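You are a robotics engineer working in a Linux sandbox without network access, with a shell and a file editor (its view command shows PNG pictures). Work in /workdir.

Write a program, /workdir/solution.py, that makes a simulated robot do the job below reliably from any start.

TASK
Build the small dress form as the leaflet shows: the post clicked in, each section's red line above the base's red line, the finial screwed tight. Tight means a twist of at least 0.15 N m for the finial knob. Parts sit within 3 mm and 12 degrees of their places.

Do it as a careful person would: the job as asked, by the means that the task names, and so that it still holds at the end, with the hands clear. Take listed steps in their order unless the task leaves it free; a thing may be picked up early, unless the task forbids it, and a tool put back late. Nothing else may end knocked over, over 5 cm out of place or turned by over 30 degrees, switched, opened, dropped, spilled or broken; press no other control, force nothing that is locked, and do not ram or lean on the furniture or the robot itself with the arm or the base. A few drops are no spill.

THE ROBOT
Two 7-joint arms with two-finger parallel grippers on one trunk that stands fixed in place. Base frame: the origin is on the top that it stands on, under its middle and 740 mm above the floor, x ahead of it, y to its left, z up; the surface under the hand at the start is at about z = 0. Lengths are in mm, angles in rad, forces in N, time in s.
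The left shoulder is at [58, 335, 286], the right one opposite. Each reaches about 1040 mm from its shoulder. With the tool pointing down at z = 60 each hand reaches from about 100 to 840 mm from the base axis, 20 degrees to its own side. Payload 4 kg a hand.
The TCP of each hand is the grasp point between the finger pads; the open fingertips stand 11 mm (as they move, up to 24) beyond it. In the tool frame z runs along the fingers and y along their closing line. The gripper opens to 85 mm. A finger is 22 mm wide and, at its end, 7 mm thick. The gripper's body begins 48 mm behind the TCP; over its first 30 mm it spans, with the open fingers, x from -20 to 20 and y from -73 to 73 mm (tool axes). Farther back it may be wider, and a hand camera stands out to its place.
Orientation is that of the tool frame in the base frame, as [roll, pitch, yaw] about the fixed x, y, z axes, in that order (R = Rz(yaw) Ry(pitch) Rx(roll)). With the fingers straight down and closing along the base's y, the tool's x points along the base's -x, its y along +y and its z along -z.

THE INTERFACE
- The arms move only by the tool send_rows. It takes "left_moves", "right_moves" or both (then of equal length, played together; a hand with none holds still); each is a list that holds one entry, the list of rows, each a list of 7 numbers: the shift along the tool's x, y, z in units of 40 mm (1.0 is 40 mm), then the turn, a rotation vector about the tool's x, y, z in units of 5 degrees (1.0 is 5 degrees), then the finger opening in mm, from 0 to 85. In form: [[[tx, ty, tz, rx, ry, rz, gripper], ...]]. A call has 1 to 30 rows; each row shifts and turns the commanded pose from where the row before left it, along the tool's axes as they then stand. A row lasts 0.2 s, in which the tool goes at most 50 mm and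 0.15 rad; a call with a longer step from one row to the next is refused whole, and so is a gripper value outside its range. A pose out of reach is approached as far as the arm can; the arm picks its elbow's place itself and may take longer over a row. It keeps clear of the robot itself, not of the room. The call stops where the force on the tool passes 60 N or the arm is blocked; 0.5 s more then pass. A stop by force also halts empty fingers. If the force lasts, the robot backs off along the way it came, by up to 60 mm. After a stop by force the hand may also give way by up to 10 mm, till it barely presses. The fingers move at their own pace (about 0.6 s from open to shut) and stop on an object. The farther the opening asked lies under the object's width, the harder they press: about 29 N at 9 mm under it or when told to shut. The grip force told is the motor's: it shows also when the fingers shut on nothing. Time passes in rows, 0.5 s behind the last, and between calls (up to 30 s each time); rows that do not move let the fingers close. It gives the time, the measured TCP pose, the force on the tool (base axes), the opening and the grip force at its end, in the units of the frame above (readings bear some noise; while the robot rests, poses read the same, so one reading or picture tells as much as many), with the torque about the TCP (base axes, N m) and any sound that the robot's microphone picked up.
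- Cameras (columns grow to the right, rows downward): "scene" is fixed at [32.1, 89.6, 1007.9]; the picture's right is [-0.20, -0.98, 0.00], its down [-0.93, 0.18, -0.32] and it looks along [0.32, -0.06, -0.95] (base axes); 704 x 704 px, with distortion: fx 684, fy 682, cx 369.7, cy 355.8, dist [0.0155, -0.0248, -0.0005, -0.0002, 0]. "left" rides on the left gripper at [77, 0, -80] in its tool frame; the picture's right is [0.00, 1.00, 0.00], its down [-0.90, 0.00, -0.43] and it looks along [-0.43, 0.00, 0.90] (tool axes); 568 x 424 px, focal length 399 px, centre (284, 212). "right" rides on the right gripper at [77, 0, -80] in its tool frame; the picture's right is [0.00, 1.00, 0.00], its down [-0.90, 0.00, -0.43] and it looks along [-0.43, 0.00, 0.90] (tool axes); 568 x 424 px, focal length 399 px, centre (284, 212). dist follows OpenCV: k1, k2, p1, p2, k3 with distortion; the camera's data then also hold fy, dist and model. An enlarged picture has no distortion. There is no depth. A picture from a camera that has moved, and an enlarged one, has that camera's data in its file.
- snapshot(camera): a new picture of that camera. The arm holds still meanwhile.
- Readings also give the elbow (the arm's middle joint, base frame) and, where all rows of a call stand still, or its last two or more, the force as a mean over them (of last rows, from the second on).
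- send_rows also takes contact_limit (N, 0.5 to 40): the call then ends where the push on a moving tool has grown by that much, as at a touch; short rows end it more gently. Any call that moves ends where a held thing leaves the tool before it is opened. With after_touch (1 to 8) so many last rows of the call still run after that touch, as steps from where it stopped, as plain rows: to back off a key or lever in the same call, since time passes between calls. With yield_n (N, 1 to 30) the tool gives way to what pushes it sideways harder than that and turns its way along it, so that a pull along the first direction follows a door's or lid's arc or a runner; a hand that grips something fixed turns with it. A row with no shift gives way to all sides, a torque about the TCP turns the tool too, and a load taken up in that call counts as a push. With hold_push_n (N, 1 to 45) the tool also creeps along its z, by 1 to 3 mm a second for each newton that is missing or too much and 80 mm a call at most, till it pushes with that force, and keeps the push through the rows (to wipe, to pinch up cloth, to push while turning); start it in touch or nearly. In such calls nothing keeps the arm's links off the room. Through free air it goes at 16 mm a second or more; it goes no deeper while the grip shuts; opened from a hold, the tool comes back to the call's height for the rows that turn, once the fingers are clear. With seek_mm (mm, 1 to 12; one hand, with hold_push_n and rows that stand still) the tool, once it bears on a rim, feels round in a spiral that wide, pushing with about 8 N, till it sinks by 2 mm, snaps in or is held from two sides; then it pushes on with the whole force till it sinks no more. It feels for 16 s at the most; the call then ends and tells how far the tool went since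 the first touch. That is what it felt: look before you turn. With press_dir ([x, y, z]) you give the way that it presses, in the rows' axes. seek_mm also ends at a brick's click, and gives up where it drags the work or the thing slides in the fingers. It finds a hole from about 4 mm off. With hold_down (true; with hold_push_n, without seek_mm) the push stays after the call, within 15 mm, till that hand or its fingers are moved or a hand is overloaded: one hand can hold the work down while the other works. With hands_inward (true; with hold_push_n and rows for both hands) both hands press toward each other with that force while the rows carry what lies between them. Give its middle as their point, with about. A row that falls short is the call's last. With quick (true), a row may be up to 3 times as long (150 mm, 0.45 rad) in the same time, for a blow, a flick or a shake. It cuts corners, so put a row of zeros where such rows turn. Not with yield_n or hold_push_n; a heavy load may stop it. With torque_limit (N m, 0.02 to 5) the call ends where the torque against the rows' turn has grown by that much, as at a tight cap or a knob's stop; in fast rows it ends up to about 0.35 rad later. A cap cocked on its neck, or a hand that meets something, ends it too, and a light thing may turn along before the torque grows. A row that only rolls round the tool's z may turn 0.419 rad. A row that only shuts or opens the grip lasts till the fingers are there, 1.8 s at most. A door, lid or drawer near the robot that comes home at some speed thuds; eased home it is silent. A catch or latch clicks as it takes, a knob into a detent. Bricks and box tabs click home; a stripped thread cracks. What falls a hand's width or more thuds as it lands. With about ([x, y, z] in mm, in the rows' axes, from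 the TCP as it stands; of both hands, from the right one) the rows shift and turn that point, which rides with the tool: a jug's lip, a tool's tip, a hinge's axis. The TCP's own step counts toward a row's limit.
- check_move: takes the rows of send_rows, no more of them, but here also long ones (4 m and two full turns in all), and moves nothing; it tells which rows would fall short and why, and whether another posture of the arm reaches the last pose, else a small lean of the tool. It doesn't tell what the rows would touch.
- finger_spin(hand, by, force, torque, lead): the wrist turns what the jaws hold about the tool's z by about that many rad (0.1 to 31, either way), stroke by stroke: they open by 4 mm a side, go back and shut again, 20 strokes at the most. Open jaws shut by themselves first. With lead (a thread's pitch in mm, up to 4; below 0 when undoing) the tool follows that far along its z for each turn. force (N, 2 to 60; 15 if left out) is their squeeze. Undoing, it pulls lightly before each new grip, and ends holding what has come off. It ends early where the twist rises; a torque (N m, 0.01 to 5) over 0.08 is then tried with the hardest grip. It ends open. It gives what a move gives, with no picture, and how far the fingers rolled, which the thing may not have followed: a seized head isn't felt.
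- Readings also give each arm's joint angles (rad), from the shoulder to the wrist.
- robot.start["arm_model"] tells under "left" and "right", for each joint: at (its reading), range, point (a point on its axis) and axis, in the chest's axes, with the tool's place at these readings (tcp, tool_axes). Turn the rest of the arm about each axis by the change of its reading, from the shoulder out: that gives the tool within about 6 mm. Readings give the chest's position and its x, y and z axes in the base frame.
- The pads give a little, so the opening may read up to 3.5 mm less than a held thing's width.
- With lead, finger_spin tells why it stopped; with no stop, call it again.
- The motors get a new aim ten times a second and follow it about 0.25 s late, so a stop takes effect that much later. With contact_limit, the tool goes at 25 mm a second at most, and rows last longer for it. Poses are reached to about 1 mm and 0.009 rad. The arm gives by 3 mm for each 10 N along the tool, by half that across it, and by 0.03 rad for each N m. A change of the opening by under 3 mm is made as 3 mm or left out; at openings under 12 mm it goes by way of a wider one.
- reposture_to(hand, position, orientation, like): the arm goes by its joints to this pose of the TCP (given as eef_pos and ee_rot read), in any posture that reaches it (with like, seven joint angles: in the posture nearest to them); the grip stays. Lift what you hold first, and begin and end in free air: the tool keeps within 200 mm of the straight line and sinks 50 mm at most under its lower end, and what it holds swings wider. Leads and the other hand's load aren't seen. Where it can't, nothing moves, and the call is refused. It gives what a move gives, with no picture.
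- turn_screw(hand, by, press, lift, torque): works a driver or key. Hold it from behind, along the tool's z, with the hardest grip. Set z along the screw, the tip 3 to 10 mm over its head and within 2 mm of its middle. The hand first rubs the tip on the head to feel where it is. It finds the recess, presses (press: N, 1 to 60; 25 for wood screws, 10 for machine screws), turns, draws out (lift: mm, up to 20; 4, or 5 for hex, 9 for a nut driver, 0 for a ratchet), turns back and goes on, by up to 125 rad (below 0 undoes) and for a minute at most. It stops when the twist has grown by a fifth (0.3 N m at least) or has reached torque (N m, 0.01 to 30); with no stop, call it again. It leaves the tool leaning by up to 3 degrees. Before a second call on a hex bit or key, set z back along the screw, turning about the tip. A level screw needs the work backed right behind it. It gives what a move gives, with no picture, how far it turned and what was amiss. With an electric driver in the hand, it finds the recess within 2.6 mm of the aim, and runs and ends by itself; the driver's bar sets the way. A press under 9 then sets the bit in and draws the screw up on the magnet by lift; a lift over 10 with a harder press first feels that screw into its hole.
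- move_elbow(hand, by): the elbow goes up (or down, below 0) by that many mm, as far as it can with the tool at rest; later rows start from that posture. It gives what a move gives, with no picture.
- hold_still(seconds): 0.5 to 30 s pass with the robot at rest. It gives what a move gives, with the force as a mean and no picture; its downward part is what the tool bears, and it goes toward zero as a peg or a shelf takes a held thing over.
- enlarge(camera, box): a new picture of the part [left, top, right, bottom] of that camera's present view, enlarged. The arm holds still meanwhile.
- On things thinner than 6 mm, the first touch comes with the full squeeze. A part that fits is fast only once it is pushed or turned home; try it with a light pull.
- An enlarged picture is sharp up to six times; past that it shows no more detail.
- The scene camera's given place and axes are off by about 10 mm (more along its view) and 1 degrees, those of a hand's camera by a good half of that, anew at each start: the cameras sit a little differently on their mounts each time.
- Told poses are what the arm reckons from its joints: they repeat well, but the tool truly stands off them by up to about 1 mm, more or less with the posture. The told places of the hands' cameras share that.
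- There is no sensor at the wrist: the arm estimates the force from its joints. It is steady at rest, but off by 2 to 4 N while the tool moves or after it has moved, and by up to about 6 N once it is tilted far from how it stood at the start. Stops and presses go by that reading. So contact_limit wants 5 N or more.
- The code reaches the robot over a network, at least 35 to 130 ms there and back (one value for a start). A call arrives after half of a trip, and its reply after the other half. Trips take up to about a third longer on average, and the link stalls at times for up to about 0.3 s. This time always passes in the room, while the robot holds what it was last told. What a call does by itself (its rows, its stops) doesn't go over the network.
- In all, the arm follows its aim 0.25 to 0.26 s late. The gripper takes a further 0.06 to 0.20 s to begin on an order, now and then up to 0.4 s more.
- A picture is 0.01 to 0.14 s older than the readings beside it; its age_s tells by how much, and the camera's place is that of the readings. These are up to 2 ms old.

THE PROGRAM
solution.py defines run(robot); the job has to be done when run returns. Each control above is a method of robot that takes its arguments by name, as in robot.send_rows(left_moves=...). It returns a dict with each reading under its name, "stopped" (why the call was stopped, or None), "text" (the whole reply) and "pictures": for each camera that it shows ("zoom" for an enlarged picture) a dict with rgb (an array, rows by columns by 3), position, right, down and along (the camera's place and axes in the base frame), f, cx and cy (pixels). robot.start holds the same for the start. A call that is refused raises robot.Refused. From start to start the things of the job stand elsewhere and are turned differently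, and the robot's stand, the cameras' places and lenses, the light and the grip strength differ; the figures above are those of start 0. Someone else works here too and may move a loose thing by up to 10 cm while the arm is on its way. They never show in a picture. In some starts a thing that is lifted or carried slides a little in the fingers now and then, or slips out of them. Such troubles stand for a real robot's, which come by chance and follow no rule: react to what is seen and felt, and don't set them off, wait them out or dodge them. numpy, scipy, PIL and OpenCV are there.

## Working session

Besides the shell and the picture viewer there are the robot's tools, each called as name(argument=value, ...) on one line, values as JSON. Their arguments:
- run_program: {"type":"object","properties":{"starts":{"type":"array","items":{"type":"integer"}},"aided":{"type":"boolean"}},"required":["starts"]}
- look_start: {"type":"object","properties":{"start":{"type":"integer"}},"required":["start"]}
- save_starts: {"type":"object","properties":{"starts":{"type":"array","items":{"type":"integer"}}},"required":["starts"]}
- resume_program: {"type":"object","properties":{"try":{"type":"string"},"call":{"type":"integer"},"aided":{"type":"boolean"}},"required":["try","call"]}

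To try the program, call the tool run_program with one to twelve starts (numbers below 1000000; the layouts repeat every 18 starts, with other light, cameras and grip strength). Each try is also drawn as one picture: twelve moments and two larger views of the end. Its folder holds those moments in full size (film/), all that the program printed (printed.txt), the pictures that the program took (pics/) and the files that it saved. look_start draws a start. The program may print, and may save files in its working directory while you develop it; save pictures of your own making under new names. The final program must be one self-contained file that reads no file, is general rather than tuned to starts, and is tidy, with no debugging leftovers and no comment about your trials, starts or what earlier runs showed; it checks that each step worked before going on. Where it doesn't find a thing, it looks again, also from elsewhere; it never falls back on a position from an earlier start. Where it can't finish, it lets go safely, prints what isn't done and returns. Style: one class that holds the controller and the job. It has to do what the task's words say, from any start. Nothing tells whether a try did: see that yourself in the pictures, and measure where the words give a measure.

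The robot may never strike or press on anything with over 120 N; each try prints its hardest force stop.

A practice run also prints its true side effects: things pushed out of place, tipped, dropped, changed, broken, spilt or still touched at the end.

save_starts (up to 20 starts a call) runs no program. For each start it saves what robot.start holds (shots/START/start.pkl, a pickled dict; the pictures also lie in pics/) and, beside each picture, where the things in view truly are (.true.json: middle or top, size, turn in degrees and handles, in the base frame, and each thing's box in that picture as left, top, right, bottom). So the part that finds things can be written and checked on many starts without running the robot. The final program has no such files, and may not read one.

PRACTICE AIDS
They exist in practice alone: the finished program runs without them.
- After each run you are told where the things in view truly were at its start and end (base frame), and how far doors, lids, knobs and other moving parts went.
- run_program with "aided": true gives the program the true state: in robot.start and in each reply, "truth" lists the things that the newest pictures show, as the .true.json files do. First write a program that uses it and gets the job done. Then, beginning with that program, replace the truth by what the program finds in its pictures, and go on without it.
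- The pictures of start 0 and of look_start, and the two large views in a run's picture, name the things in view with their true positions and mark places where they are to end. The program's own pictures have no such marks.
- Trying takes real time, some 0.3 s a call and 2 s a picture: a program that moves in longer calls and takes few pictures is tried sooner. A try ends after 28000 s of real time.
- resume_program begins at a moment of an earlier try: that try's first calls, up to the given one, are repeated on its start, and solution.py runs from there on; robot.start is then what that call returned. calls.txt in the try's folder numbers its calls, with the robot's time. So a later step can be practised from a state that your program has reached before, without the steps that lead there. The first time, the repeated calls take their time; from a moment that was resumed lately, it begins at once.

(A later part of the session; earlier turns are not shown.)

View /workdir/v/a.png

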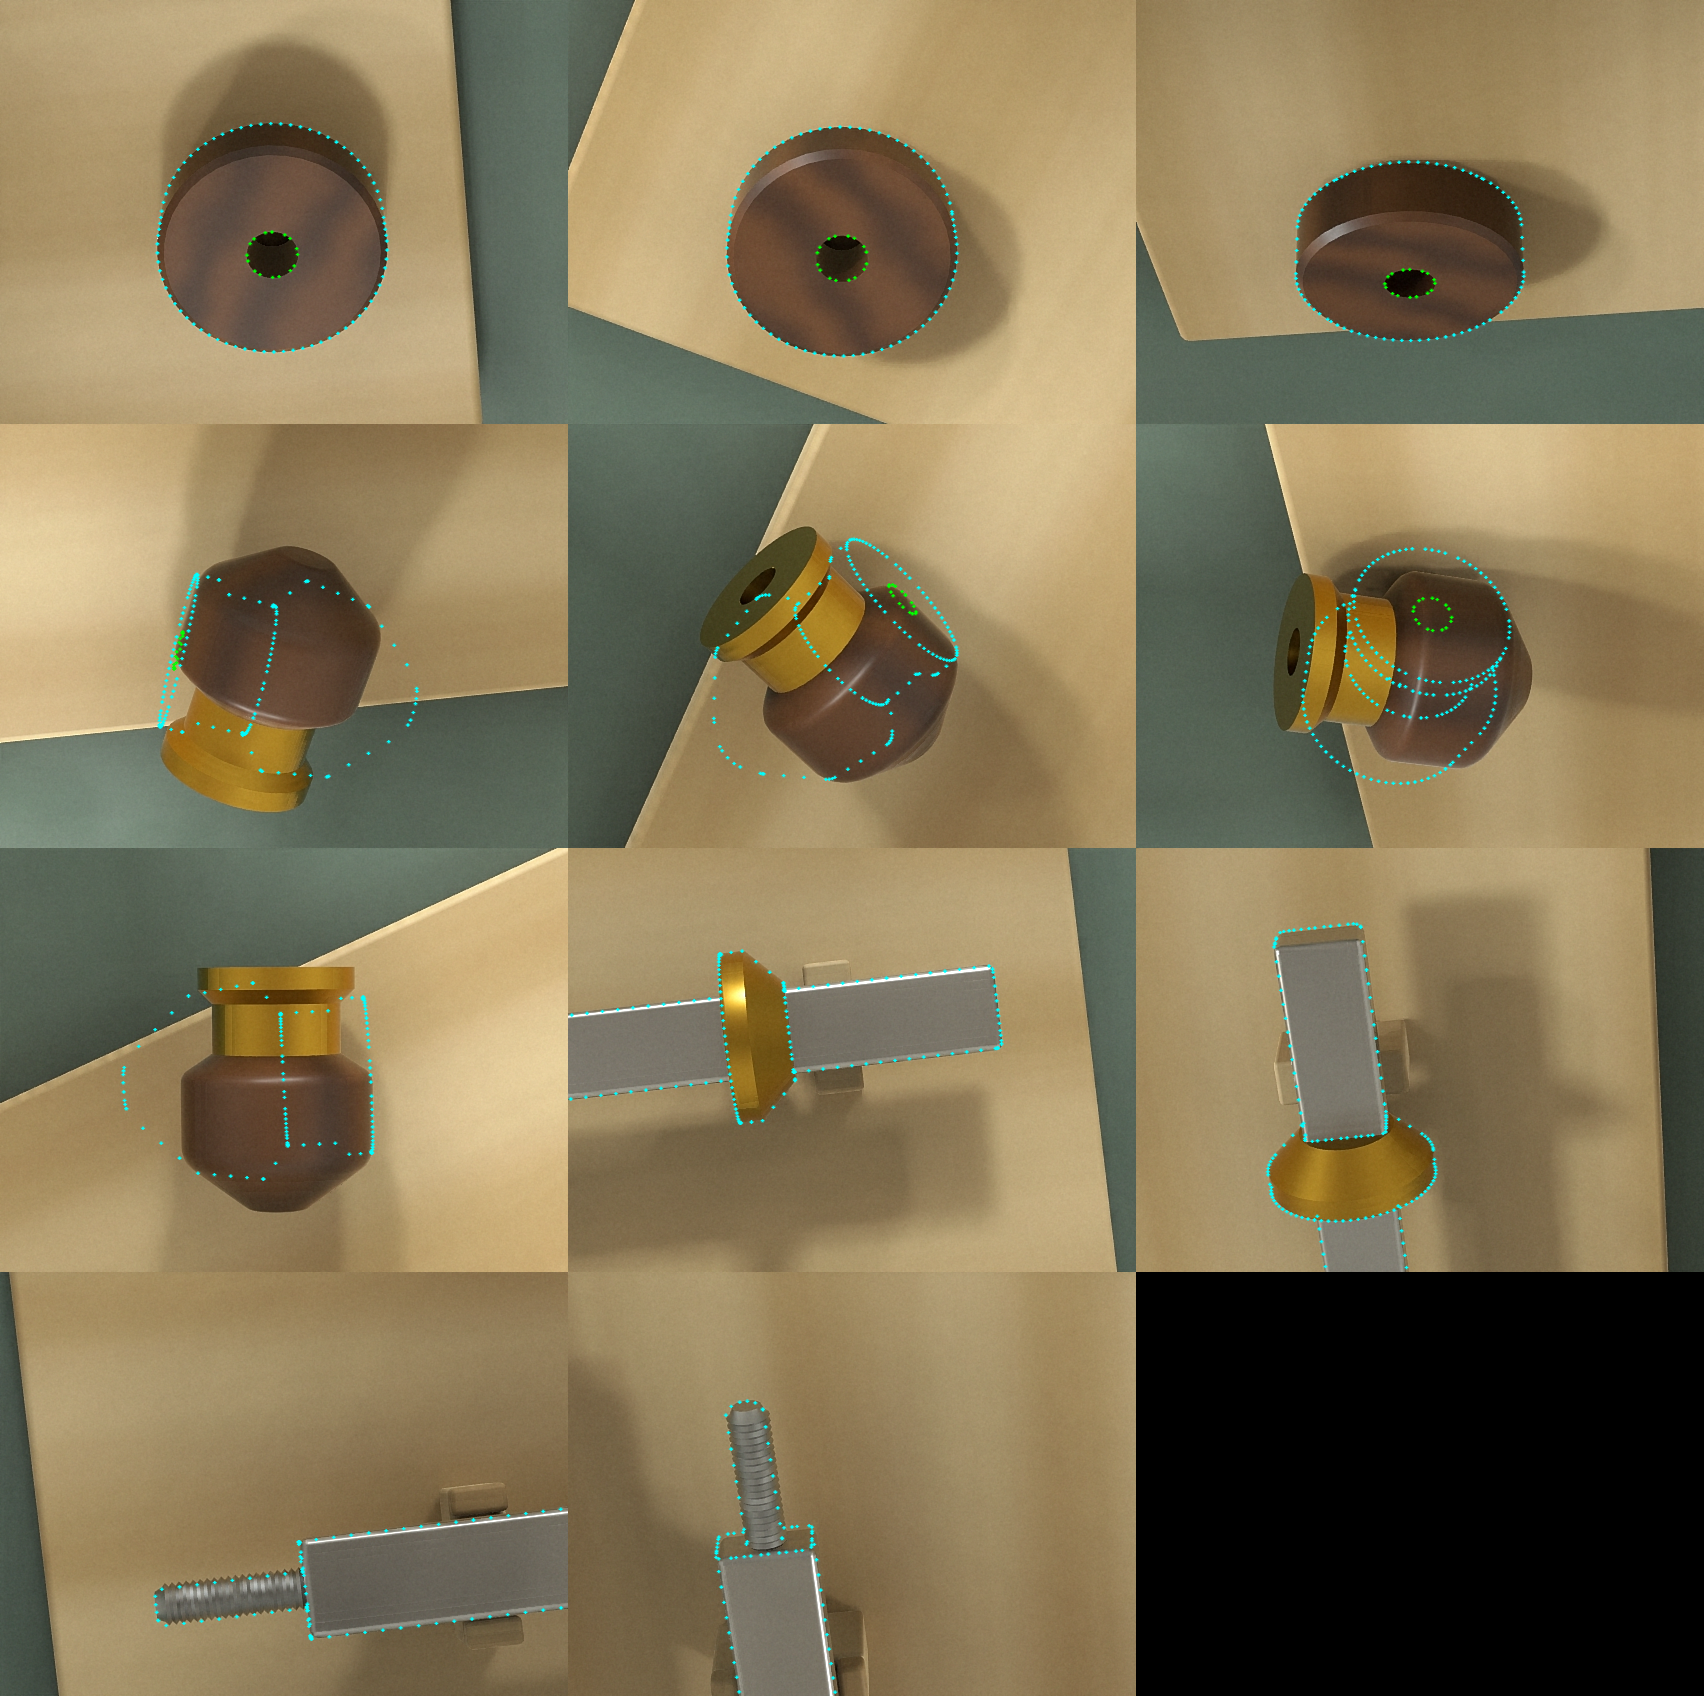

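```bash
cd /workdir && ls && cat core.py && cat dbg.py
```

```text
core.py
dbg.py
e1.py
lib0.py
pics
runs
shapefit.py
shots
solution.py
start0
t1.py
t2.py
t3.py
t4.py
t5.pkl
t5.py
t6.py
t7.py
tile.py
v
vis.py
import cv2
import numpy as np
from scipy import ndimage
from scipy.spatial.transform import Rotation

HANDS = ("left", "right")
UP = np.array([0.0, 0.0, 1.0])
LENS = np.array([[0.0, -0.90275, -0.43018, 76.9],
                 [1.0, 0.0, 0.0, 0.0],
                 [0.0, -0.43018, 0.90275, -80.6],
                 [0.0, 0.0, 0.0, 1.0]])


def turn(vector):
    return Rotation.from_rotvec(vector).as_matrix()


def frame(rotation=None, position=(0, 0, 0)):
    pose = np.eye(4)
    if rotation is not None:
        pose[:3, :3] = rotation
    pose[:3, 3] = position
    return pose


def carry(pose, points):
    return np.asarray(points, float) @ pose[:3, :3].T + pose[:3, 3]


def shifted(pose, by):
    return frame(pose[:3, :3], pose[:3, 3] + by)


def unit(vector):
    return vector / np.maximum(np.linalg.norm(vector, axis=-1, keepdims=True), 1e-9)


def leaning(yaw, lean=0.0):
    """Tool axes with the camera toward `yaw`; a positive lean raises the camera over the fingers."""
    return turn(UP * yaw) @ np.diag([1.0, -1.0, -1.0]) @ turn([0, lean, 0])


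inv = np.linalg.inv


class Core:
    def __init__(self, robot):
        self.robot = robot
        self.state = robot.start
        self.chest = np.array(robot.start["chest position"], float)
        self.links = {h: {k: np.array(v, float) for k, v in robot.start["arm_model"][h].items()} for h in HANDS}
        self.opening = {h: 85.0 for h in HANDS}
        self.aim = {h: self.reading(h) for h in HANDS}
        self.mount = {h: np.eye(4) for h in HANDS}

    def reading(self, hand):
        return frame(Rotation.from_euler("xyz", self.state[hand + "_ee_rot"]).as_matrix(), self.state[hand + "_eef_pos"])

    def joints(self, hand):
        return np.array(self.state[hand + "_joint angles"], float)

    def chain(self, hand, q):
        links = self.links[hand]
        count = len(q)
        rot, pos = np.tile(np.eye(3), (count, 1, 1)), np.tile(self.chest, (count, 1))
        points, axes = np.empty((count, 7, 3)), np.empty((count, 7, 3))
        for i, (point, axis) in enumerate(zip(links["point"], links["axis"])):
            points[:, i], axes[:, i] = rot @ point + pos, rot @ axis
            rot = rot @ turn(np.outer(q[:, i] - links["at"][i], axis))
            pos = points[:, i] - rot @ point
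        tools = np.tile(np.eye(4), (count, 1, 1))
        tools[:, :3, :3], tools[:, :3, 3] = rot @ links["tool_axes"].T, rot @ links["tcp"] + pos
        return tools, points, axes

    def solve(self, hand, q, goal, steps, wrap=False):
        low, high = self.links[hand]["range"].T
        middle, half = (low + high) / 2, (high - low) / 2
        for step in range(steps + 1):
            tools, points, axes = self.chain(hand, q)
            miss = np.hstack([(goal[:3, 3] - tools[:, :3, 3]) / 400,
                              Rotation.from_matrix(goal[:3, :3] @ tools[:, :3, :3].transpose(0, 2, 1)).as_rotvec()])
            if step == steps:
                return q, np.linalg.norm(miss, axis=1) < 0.01
            jac = np.concatenate([np.cross(axes, tools[:, None, :3, 3] - points) / 400, axes], 2)
            back = jac @ inv(jac.transpose(0, 2, 1) @ jac + 1e-3 * np.eye(6))
            ease = -0.8 * np.clip((q - middle) / half, -1, 1) ** 7
            ease[:, :3] += np.cross(axes[:, :3], points[:, 3:4] - points[:, :3])[..., 2] / 1500
            ease *= step < steps - 2
            move = ease + np.einsum("nij,nj->ni", back, miss - np.einsum("nij,ni->nj", jac, ease))
            q = q + move / np.maximum(1, np.abs(move).max(1, keepdims=True) / 0.6)
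            if wrap:
                q[:, ::2] = (q[:, ::2] + np.pi) % (2 * np.pi) - np.pi
                q[:, 1::2] = np.clip(q[:, 1::2], low[1::2], high[1::2])

    def strain(self, hand, q):
        low, high = self.links[hand]["range"].T
        margin = np.minimum(q - low, high - q)
        elbow = self.chain(hand, q)[1][:, 3]
        cost = (np.maximum(0.45 - margin, 0) ** 2).sum(1) * 20
        cost += np.maximum(0.4 - np.abs(q[:, 5]), 0) * 4 + np.maximum(600 - elbow[:, 2], 0) / 150
        return np.where(margin.min(1) < 0.04, np.inf, cost)

    def postures(self, hand, route):
        rng = np.random.default_rng(0)
        seeds = rng.uniform([-1.5, 0, -1.5, 1, -3, -1.8, -3], [1.5, 1.2, 1.5, 2.3, 3, 1.8, 3], (24, 7))
        q, fits = self.solve(hand, np.vstack([self.joints(hand), seeds]), route[0], 25, wrap=True)
        first = q = q[fits]
        if not len(q):
            return []
        cost = self.strain(hand, q)
        for pose in route[1:]:
            q, fits = self.solve(hand, q, pose, 6)
            cost = np.maximum(cost, np.where(fits, self.strain(hand, q), np.inf))
        cost += 0.15 * np.abs(first - self.joints(hand)).sum(1)
        return [(cost[i], first[i]) for i in np.argsort(cost) if np.isfinite(cost[i])]

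    def note(self, reply):
        self.state = reply
        for hand in HANDS:
            gap = inv(self.aim[hand]) @ self.reading(hand)
            if np.linalg.norm(gap[:3, 3]) > 2.5 or Rotation.from_matrix(gap[:3, :3]).magnitude() > 0.025:
                self.aim[hand] = self.reading(hand)
        return reply

    def rows(self, hand, start, goal, stride=40.0, swing=0.12):
        spin = Rotation.from_matrix(start[:3, :3].T @ goal[:3, :3]).as_rotvec()
        way = goal[:3, 3] - start[:3, 3]
        count = int(max(1, np.ceil(np.linalg.norm(way) / stride), np.ceil(np.linalg.norm(spin) / swing)))
        return [[*((start[:3, :3] @ turn(spin * i / count)).T @ way / count / 40).tolist(),
                 *(np.degrees(spin) / count / 5).tolist(), self.opening[hand]] for i in range(count)]

    def send(self, hand, rows, **options):
        return self.note(self.robot.send_rows(**{hand + "_moves": [rows]}, **options))

    def move(self, hand, goal, stride=40.0, **options):
        rows = self.rows(hand, self.aim[hand], goal, stride)
        self.aim[hand] = goal
        for i in range(0, len(rows), 30):
            if self.send(hand, rows[i:i + 30], **options)["stopped"]:
                self.aim[hand] = self.reading(hand)
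                return False
        return True

    def rest(self, hand, rows=1, **options):
        return self.send(hand, [[0, 0, 0, 0, 0, 0, self.opening[hand]]] * rows, **options)

    def jaws(self, hand, opening):
        self.opening[hand] = float(opening)
        return self.rest(hand)[hand + "_width"]

    def swing(self, hand, goal, q):
        self.aim[hand] = goal
        return self.note(self.robot.reposture_to(hand=hand, position=goal[:3, 3].tolist(), like=q.tolist(),
                                                 orientation=Rotation.from_matrix(goal[:3, :3]).as_euler("xyz").tolist()))

    def picture(self, hand, point=None, radius=None):
        if point is None:
            shot = self.robot.snapshot(camera=hand)["pictures"][hand]
        else:
            x, y, z = carry(inv(self.aim[hand] @ LENS @ self.mount[hand]), point)
            half = np.clip(399 * radius / z, 36, 212) * np.array([284 / 212, 1])
            middle = np.clip([284 + 399 * x / z, 212 + 399 * y / z], half, [568, 424] - half)
            box = np.round([*(middle - half), *(middle + half)]).astype(int).tolist()
            shot = self.robot.enlarge(camera=hand, box=box)["pictures"]["zoom"]
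        axes = Rotation.from_matrix(np.column_stack([shot["right"], shot["down"], shot["along"]])).as_matrix()
        return {"hand": hand, "rgb": shot["rgb"], "told": frame(axes, shot["position"]), "f": shot["f"],
                "centre": np.array([shot["cx"], shot["cy"]]) - 0.5, "width": self.state[hand + "_width"]}

import pickle, time
np.set_printoptions(precision=2,suppress=True,linewidth=200)
def brief(r,h):
    t=[l for l in r['text'].split('\n') if not any(l.startswith(k) for k in('chest','left_','right_','time_s','left joints','right joints'))]
    print('  t',r['time_s'],h,r[h+'_eef_pos'],r[h+'_ee_rot'],'F',r[h+'_force'],'M',r[h+'_moment'],'w',r[h+'_width'],r[h+'_finger_force'],'q',r[h+'_joint angles'],'|',r['stopped'],'|',t)
def truth(r): return {t['name']:t for t in r['truth']}
rad=np.radians
class X(Core):
    def go(s,h,pose,route=()):
        o=s.postures(h,[pose,*route])
        if not o: print('no posture',pose[:3,3]); return False
        print('cost',round(o[0][0],2),o[0][1])
        try: brief(s.swing(h,pose,o[0][1]),h)
        except s.robot.Refused as e: print('refused',e); return False
        return True
    def view(s,X,yaw,lean,dist):
        R=leaning(rad(yaw),rad(lean)); C=frame(R)@LENS
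        return frame(R,np.array(X,float)-C[:3,2]*dist-C[:3,3])
    def mv(s,h,goal,*a,**k):
        r=s.move(h,goal,*a,**k); print('goal',goal[:3,3]); brief(s.state,h); return r
```

```bash
cd /workdir && cat vis.py && cat e1.py
```

```text
from core import *
ANY, DARK, RED, LINE = range(4)
SPOKES = 72


def rim(a, b, power, angles):
    return ((np.abs(np.cos(angles)) / a) ** power + (np.abs(np.sin(angles)) / b) ** power) ** (-1 / power)


def loft(profile, rings=(), strokes=(), pitch=2.5):
    """profile rows: z, a, b, power.  rings: (z, kind).  strokes: (start, end, kind); the marked side lies left of the stroke seen from outside."""
    profile = np.array(profile, float)
    angles = np.arange(SPOKES + 1) * 2 * np.pi / SPOKES
    spokes = np.column_stack([np.cos(angles), np.sin(angles), 0 * angles])
    radii = np.array([rim(r[1], np.where(angles > np.pi, r[4], r[2]) if len(r) > 4 else r[2], r[3], angles) for r in profile])
    loops = radii[..., None] * spokes + profile[:, :1, None] * UP
    hull = [loops[0] * [1e-3, 1e-3, 1], *loops, loops[-1] * [1e-3, 1e-3, 1]]
    around = lambda loop: np.vstack([loop[1:], loop[1:2]]) - np.vstack([loop[-2:-1], loop[:-1]])
    points, normals = [], []
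    for low, high in zip(hull, hull[1:]):
        for share in np.linspace(0, 1, 2 + int(abs(high[0, 2] - low[0, 2]) / pitch)):
            points.append(low + share * (high - low))
            normals.append(unit(np.cross(around(points[-1]), high - low)))
    marks = []
    for row, kind in rings:
        i = int(row); loop = loops[i] + (row - i) * (loops[min(i + 1, len(loops) - 1)] - loops[i])
        marks.append(np.column_stack([loop, unit(around(loop)), np.full(SPOKES + 1, kind)])[:-1])
    for start, end, kind in strokes:
        way = np.subtract(end, start)
        count = max(8, int(np.linalg.norm(way) / 1.5))
        marks.append(np.column_stack([start + np.outer(np.linspace(0.12, 0.88, count), way),
                                      np.tile([*unit(way), kind], (count, 1))]))
    return {"points": np.array(points), "normals": np.array(normals), "marks": np.vstack(marks),
            "levels": profile[:, 0] + 1e-6 * np.arange(len(profile)), "radii": radii}


def inside(shape, points):
    levels = shape["levels"]
    row = np.interp(points[..., 2], levels, np.arange(len(levels)))
    spoke = np.arctan2(points[..., 1], points[..., 0]) % (2 * np.pi) * SPOKES / (2 * np.pi)
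    radius = ndimage.map_coordinates(shape["radii"], [row, spoke], order=1, mode="nearest")
    return (np.hypot(points[..., 0], points[..., 1]) < radius - 0.25) & (points[..., 2] > levels[0] + 0.1) & (points[..., 2] < levels[-1] - 0.1)


def outline(shape, eye):
    """Visible edges from eye: points, normals across the line of sight, kinds."""
    points, normals = shape["points"], shape["normals"]
    facing = ((eye - points) * normals).sum(-1)
    found = []
    for a, b in ((np.s_[:-1], np.s_[1:]), (np.s_[:, :-1], np.s_[:, 1:])):
        flips = facing[a] * facing[b] < 0
        share = (facing[a][flips] / (facing[a][flips] - facing[b][flips]))[:, None]
        found.append(np.hstack([v[a][flips] * (1 - share) + v[b][flips] * share for v in (points, normals)]))
    found, marks = np.vstack(found), shape["marks"]
    found = found[np.hypot(found[:, 0], found[:, 1]) > 0.5]
    points = np.vstack([marks[:, :3], found[:, :3]])
    sight = unit(eye - points)
    across = unit(np.vstack([np.cross(marks[:, 3:6], sight[:len(marks)]), found[:, 3:]]))
    kinds = np.concatenate([marks[:, 6], np.full(len(found), ANY)]).astype(int)
    seen = ~inside(shape, points[:, None] + sight[:, None] * np.geomspace(0.8, 90, 22)[:, None]).any(1)
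    keep = np.unique(np.round(points[seen] / 1.2), axis=0, return_index=True)[1]
    return points[seen][keep], across[seen][keep], kinds[seen][keep]


def tip_reach(width):
    return -28.0 + np.sqrt(57.15 ** 2 - (width / 2 + 0.3) ** 2 * 0.97) - 5.0 + 0 if 0 else np.interp(width, [0, 14, 30, 50, 70, 85], [24, 24, 23.3, 21, 16.5, 11])


def prepare(shot):
    rgb = shot["rgb"].astype(np.float32)
    rgb *= 110 / np.percentile(rgb.mean(2), 70)
    total = rgb.sum(2) + 30
    shot["tones"] = np.dstack([np.log(total + 30), 3 * (rgb[..., 0] - rgb[..., 1]) / total, 3 * (rgb[..., 1] - rgb[..., 2]) / total])
    shot["blurs"] = {}
    return shot


def pixels(shot, local):
    return shot["centre"] + shot["f"] * local[..., :2] / local[..., 2:]


def unmasked(shot, mount):
    mask = np.ones(shot["rgb"].shape[:2], np.uint8)
    half, tip = shot["width"] / 2, tip_reach(shot["width"])
    for side in (-1, 1):
        for x, y, z in (((-12, 12), (half - 0.5, half + 15), (tip - 45, tip + 1.5)), ((-20, 20), (half - 1, half + 35), (-60, tip - 38))):
            corners = np.array([(a, side * b, c) for a in x for b in y for c in z])
            cv2.fillConvexPoly(mask, cv2.convexHull(pixels(shot, carry(inv(LENS @ mount), corners)).round().astype(np.int32)), 0)
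    return mask


def match(shape, pose, shot, mount, reach):
    """For each visible model edge: how far across it (mm) the picture's edge lies, and how clear that is."""
    to_camera = inv(shot["told"] @ mount) @ pose
    points, across, kinds = outline(shape, inv(to_camera)[:3, 3])
    local = carry(to_camera, points)
    uv = pixels(shot, local)
    free = unmasked(shot, mount)
    ok = (local[:, 2] > 20) & (ndimage.map_coordinates(free, uv.T[::-1], order=0) > 0)
    points, across, kinds, local, uv = points[ok], across[ok], kinds[ok], local[ok], uv[ok]
    if not len(points):
        return None
    normal = across @ to_camera[:3, :3].T
    flat = normal[:, :2] / np.linalg.norm(normal[:, :2], axis=1, keepdims=True)
    scale = shot["f"] / local[:, 2] / np.linalg.norm(normal[:, :2], axis=1)
    step = max(0.5, round(2 * reach * np.median(scale) / 12) / 2)
    if step not in shot["blurs"]:
        shot["blurs"][step] = cv2.GaussianBlur(shot["tones"], (0, 0), max(1.0, 0.8 * step))
    offsets = np.arange(-14, 15) * step
    where = (uv[:, None] + flat[:, None] * offsets[:, None]).astype(np.float32)
    along = (flat[:, None, ::-1] * [1, -1] * 2 * max(step, 1)).astype(np.float32)
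    line = sum(cv2.remap(shot["blurs"][step], where + k * along, None, cv2.INTER_LINEAR, borderMode=cv2.BORDER_REPLICATE) for k in (-1, 0, 1)) / 3
    slope = (line[:, 2:] - line[:, :-2]) * max(1, 1 / step)
    bend = (line[:, 2:] + line[:, :-2] - 2 * line[:, 1:-1])[..., 0] * max(1, 1 / step) ** 2
    answer = np.choose(kinds[:, None], [np.linalg.norm(slope * [0.6, 2, 2], axis=2), slope[..., 0] * 0.6, -slope[..., 1], bend])
    peak = (answer[:, 1:-1] > answer[:, :-2]) & (answer[:, 1:-1] >= answer[:, 2:])
    clear = np.maximum(answer[:, 1:-1], 0) ** 2
    clear = clear / (clear + 0.06 ** 2) * peak
    curve = answer[:, :-2] + answer[:, 2:] - 2 * answer[:, 1:-1]
    fine = np.where(peak, (answer[:, :-2] - answer[:, 2:]) / (2 * np.minimum(curve, -1e-9)), 0)
    gaps = (offsets[2:-2] + fine * step) / scale[:, None]
    return {"points": points, "across": across, "kinds": kinds, "local": local, "normal": normal, "gaps": gaps,
            "clear": clear * np.sqrt(np.maximum(answer[:, 1:-1], 0) / (answer.max(1, keepdims=True).clip(1e-6))), "uv": uv, "flat": flat, "scale": scale}


def twist(vector):
    return frame(turn(vector[3:]), vector[:3])


def untwist(pose):
    return np.concatenate([pose[:3, 3], Rotation.from_matrix(pose[:3, :3]).as_rotvec()])


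def fit(shape, pose, shots, mount, slack, reaches=(4, 2.5, 1.5, 1, 0.7), mount_slack=None):
    start, first_mount = pose, mount
    stiff = 1 / np.concatenate([slack, np.full(6, 1e-6) if mount_slack is None else mount_slack]) ** 2
    for reach in reaches:
        found = [m for m in (match(shape, pose, shot, mount, reach) for shot in shots) if m]
        if not found:
            return pose, mount, 0.0
        m = {k: np.concatenate([f[k] for f in found]) for k in found[0]}
        jac = np.hstack([m["across"], np.cross(m["points"], m["across"]), -m["normal"], -np.cross(m["local"], m["normal"])])
        drift = np.concatenate([untwist(inv(start) @ pose), untwist(inv(first_mount) @ mount)])
        change = np.zeros(12)
        for width in reach * np.array([0.7, 0.5, 0.35, 0.25, 0.2, 0.2]):
            miss = m["gaps"] - (jac @ change)[:, None]
            like = m["clear"] * np.exp(-0.5 * (miss / width) ** 2)
            weight = like.max(1)
            miss = miss[np.arange(len(miss)), like.argmax(1)]
            scaled = jac.T * weight / (3 * width) ** 2
            change += np.linalg.solve(scaled @ jac + np.diag(stiff), scaled @ miss - stiff * (drift + change))
        pose, mount = pose @ twist(change[:6]), mount @ twist(change[6:])
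    fit.last = (m, miss, weight)
    return pose, mount, weight.mean()


def slot(a, b, z):
    corners = [(a, b, z), (-a, b, z), (-a, -b, z), (a, -b, z)]
    return [(np.array(corners[i - 1], float), corners[i], DARK) for i in range(4)]


def wedge(*stations, spread=np.tan(np.radians(4.5))):
    out = []
    for (r0, z0), (r1, z1) in zip(stations, stations[1:]):
        out += [(np.array([-r0 * spread, -r0, z0]), (-r1 * spread, -r1, z1), RED), (np.array([r1 * spread, -r1, z1]), (r0 * spread, -r0, z0), RED)]
    return out


def draw(shape, pose, shot, mount, k=1.5, reach=1):
    im = cv2.resize(np.ascontiguousarray(shot["rgb"]), None, fx=k, fy=k, interpolation=cv2.INTER_CUBIC)
    m = match(shape, pose, shot, mount, reach)
    if m:
        for uv, kind in zip(m["uv"], m["kinds"]):
            cv2.circle(im, tuple(int(round(x * 16)) for x in (uv + .5) * k - .5), 18, [(0, 255, 255), (0, 255, 0), (255, 255, 0), (255, 0, 255)][kind], -1, cv2.LINE_AA, 4)
    return im


def sheet(ims, out, cols=3):
    from PIL import Image
    ims = list(ims); ims += [ims[0] * 0] * (-len(ims) % cols)
    Image.fromarray(np.vstack([np.hstack(ims[i:i + cols]) for i in range(0, len(ims), cols)])).save(out)
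def run(robot):
    b=X(robot); T=truth(robot.start); D={}
    b.go('right',frame(leaning(rad(120)),[250,-480,420])); b.go('left',frame(leaning(rad(-120)),[250,480,420]))
    c=np.array(T['dress form base']['centre'])+[0,0,14]
    def shots(h,key,X,r,views):
        for yaw,lean,dist in views:
            t=time.time()
            if b.go(h,b.view(X,yaw,lean,dist)):
                b.rest(h); D.setdefault(key,[]).append(b.picture(h,X,r))
    V=[(0,0,270),(60,0,270),(120,0,270),(180,0,270),(240,0,270),(240,0,400),(180,25,300),(180,-25,330),(90,-25,330),(270,25,300)]
    shots('right','base_right',c,85,V)
    shots('right','disc',T['neck disc']['centre'],30,[(0,0,240),(120,0,240),(180,-30,280),(90,-30,280)])
    shots('right','finial',T['finial knob']['centre'],30,[(0,0,240),(120,0,240),(180,-30,280),(90,-30,280),(T['finial knob']['yaw']%180,25,240)])
    p=np.array(T['form post']['centre'])
    shots('right','foot',p+[0,95,0],35,[(180,25,240),(90,0,240),(180,-30,280)])
    shots('right','tip',p-[0,105,0],30,[(180,25,240),(270,0,240),(180,-30,280)])
    b.go('right',frame(leaning(rad(120)),[250,-480,420]))
    shots('left','base_left',c,85,[(-y,l,d) for y,l,d in V])
    for n in('hip','waist','bust','shoulder'):
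        shots('left',n,T[n+' section']['centre'],55,[(180,25,260),(0,0,260),(90,-30,330),(180,-30,330),(270,-30,330),(225,-35,330),(135,-35,330)])
    pickle.dump((D,T),open('data.pkl','wb'))
```

View /workdir/start0/pics/000_scene.png

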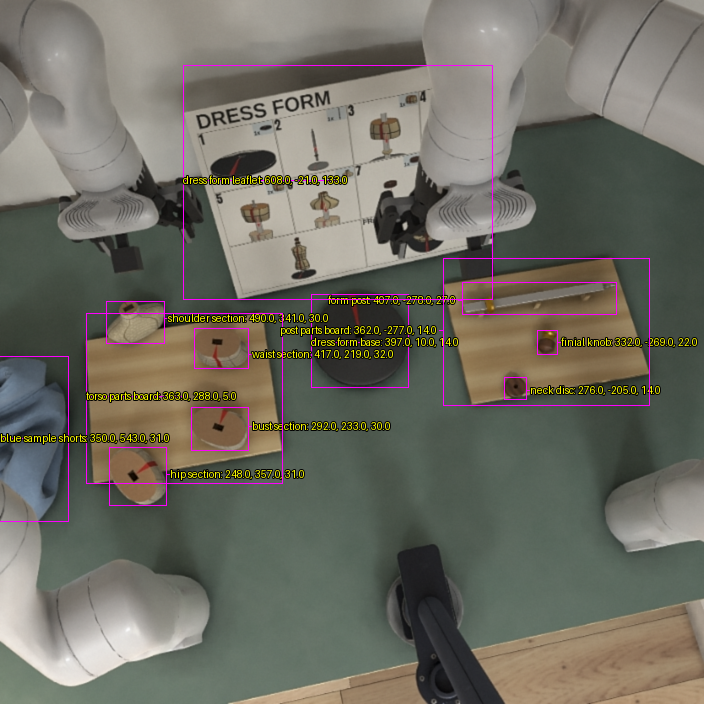

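```bash
cd /workdir && ls runs v | head -100; cat shots/0/pics/*scene*.true.json | python3 -c "
import json,sys
for t in json.load(sys.stdin): print(t)"; cat t7.py; cat shapefit.py
```

```text
runs:
002_start1
003_start5
004_start0
005_start0
006_start10
007_start2

v:
a.png
scenes0.png
scenes1.png
scenes2.png
time_s
things
from shapefit import *
D,T=pickle.load(open('runs/007_start2/data.pkl','rb'))
for v in D.values():
    for s in v: prepare(s)
M=twist(np.array([.847,.522,1.41,.019,.004,.008]))
def ring(r,z,kind,n=12):
    a=np.linspace(0,2*np.pi,n+1); P=np.column_stack([r*np.cos(a),r*np.sin(a),a*0+z]); 
    return np.column_stack([P,-np.sin(a),np.cos(a),0*a,0*a+kind])[:-1]
def rev(rows): return [(z,r,r,2) for z,r in rows]
def disc(p):
    s=loft(rev([(0,p[0]-p[1]),(p[1],p[0]),(10-p[1],p[0]),(10,p[0]-p[1])])); return s
def loft2(rows,rings,extra):
    s=loft(rows,rings=rings or [(0,ANY)]); s['marks']=np.vstack([s['marks'] if rings else np.zeros((0,7)),*extra]); return s
def disc(p): return loft2(rev([(0,p[0]-p[1]),(p[1],p[0]),(10-p[1],p[0]),(10,p[0]-p[1])]),[],[ring(p[2],10,DARK,24),ring(p[2],0,DARK,24)])
def finial(p): return loft2(rev([(0,p[0]),(p[1],p[0]),(p[2],p[3]),(p[4],p[3]),(p[4]+.01,p[5]),(p[6],p[7]),(p[8],p[9]),(p[10],p[11]),(34,p[12])]),[(0,ANY),(3,ANY)],[ring(p[13],0,DARK,24)])
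def post(p): return loft2([(0,p[0]-.5,p[1]-.5,p[9]),(.5,p[0],p[1],p[9]),(p[2],p[0],p[1],p[9]),(p[2]+.01,p[3],p[3],2),(p[4],14,14,2),(p[5],14,14,2),(p[5]+.01,p[0],p[1],p[9]),(p[6],p[0],p[1],p[9]),(p[6]+.01,p[7],p[7],2),(p[8]-1,p[7],p[7],2),(p[8],p[7]-.8,p[7]-.8,2)],[(2,ANY),(5,ANY),(7,ANY)],[])
ims=[]
def job(make,p,ps,P,S,slack):
    p=np.array(p,float)
    P,_,sc=fit(make(p),P,S,M,slack,(6,4,3,2,1.5)); print(P,sc)
    p,Ps=shapefit(make,p,ps,[P]*len(S),S,[M]*len(S),[.3,.3,.3,.003,.003,.005],(3,2,2,1.5,1.5,1,1,1))
    ims.extend(draw(make(p),Ps[i],S[i],M,1) for i in range(len(S)))
t=T['neck disc']; job(disc,[16,1,3.5],[.5,.5,.5],frame(None,[*t['centre'][:2],9]),D['disc'],[2,2,1,.003,.003,.001])
t=T['finial knob']; print(t); R=turn(UP*np.radians(t['yaw']))@turn([np.radians(93),0,0])
job(finial,[11,3,5,9,12,9.5,16,13.5,25,13,32,6,3,3],[1]*14,frame(R,np.array(t['centre'])-R[:,2]*17),D['finial'],[2,2,2,.05,.05,.001])
t=T['form post']; R=turn(UP*np.radians(t['yaw']))@turn([np.radians(90),0,0])
job(post,[7,4,33.5,8.5,40,44,224,3,244,12],[.3,.3,1,1,1,1,1,.3,1,3],frame(R,np.array(t['centre'])-R[:,2]*122),D['foot']+D['tip'],[2,2,2,.02,.02,.001])
sheet(ims,'v/a.png',3)
from vis import *
import pickle
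from scipy.spatial import cKDTree
np.set_printoptions(precision=3,suppress=True,linewidth=200)
def shapefit(make,p,ps,poses,shots,mounts,slack,reaches,anchor=None):
    """poses: one per shot, each tied to anchor with slack."""
    p=np.array(p,float); p0=p.copy(); ps=np.array(ps,float); n=len(p); poses=list(poses); anchor=anchor or list(poses)
    for reach in reaches:
        sh=make(p); dsh=[make(p+np.eye(n)[j]*ps[j]*0.05) for j in range(n)]
        N=n+6*len(shots); blocks=[]
        for i,(s,M) in enumerate(zip(shots,mounts)):
            m=match(sh,poses[i],s,M,reach); tc=inv(s['told']@M)@poses[i]
            J=np.zeros((len(m['uv']),N)); J[:,n+6*i:n+6*i+6]=np.hstack([m['across'],np.cross(m['points'],m['across'])])
            for j in range(n):
                P,A,K=outline(dsh[j],inv(tc)[:3,3]); uv=pixels(s,carry(tc,P)); nn=(A@tc[:3,:3].T)[:,:2]; nn=unit(nn)
                d,k=cKDTree(np.column_stack([uv,K*100,nn*8])).query(np.column_stack([m['uv'],m['kinds']*100,m['flat']*8]))
                mid=unit(m['flat']+nn[k]); v=((uv[k]-m['uv'])*mid).sum(1)/m['scale']/(ps[j]*0.05)
                J[:,j]=np.where((d<14)&(np.abs(v*ps[j])<6*max(ps[j],1)),v,0)
            blocks.append((J,m['gaps'],m['clear']))
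        J,G,C=[np.vstack(x) for x in zip(*blocks)]
        stiff=1/np.concatenate([ps]+[slack]*len(shots))**2
        drift=np.concatenate([p-p0]+[untwist(inv(a)@b) for a,b in zip(anchor,poses)]); ch=np.zeros(N)
        for w in reach*np.array([.7,.5,.4,.3,.25,.25]):
            miss=G-(J@ch)[:,None]; like=C*np.exp(-.5*(miss/w)**2); W=like.max(1); miss=miss[np.arange(len(miss)),like.argmax(1)]
            S=J.T*W/(2*w)**2; ch+=np.linalg.solve(S@J+np.diag(stiff),S@miss-stiff*(drift+ch))
        p+=ch[:n]; poses=[P@twist(ch[n+6*i:n+6*i+6]) for i,P in enumerate(poses)]
        print(reach,round(W.mean(),3),round(np.sqrt((W*miss**2).sum()/W.sum()),3),p)
    return p,poses
```

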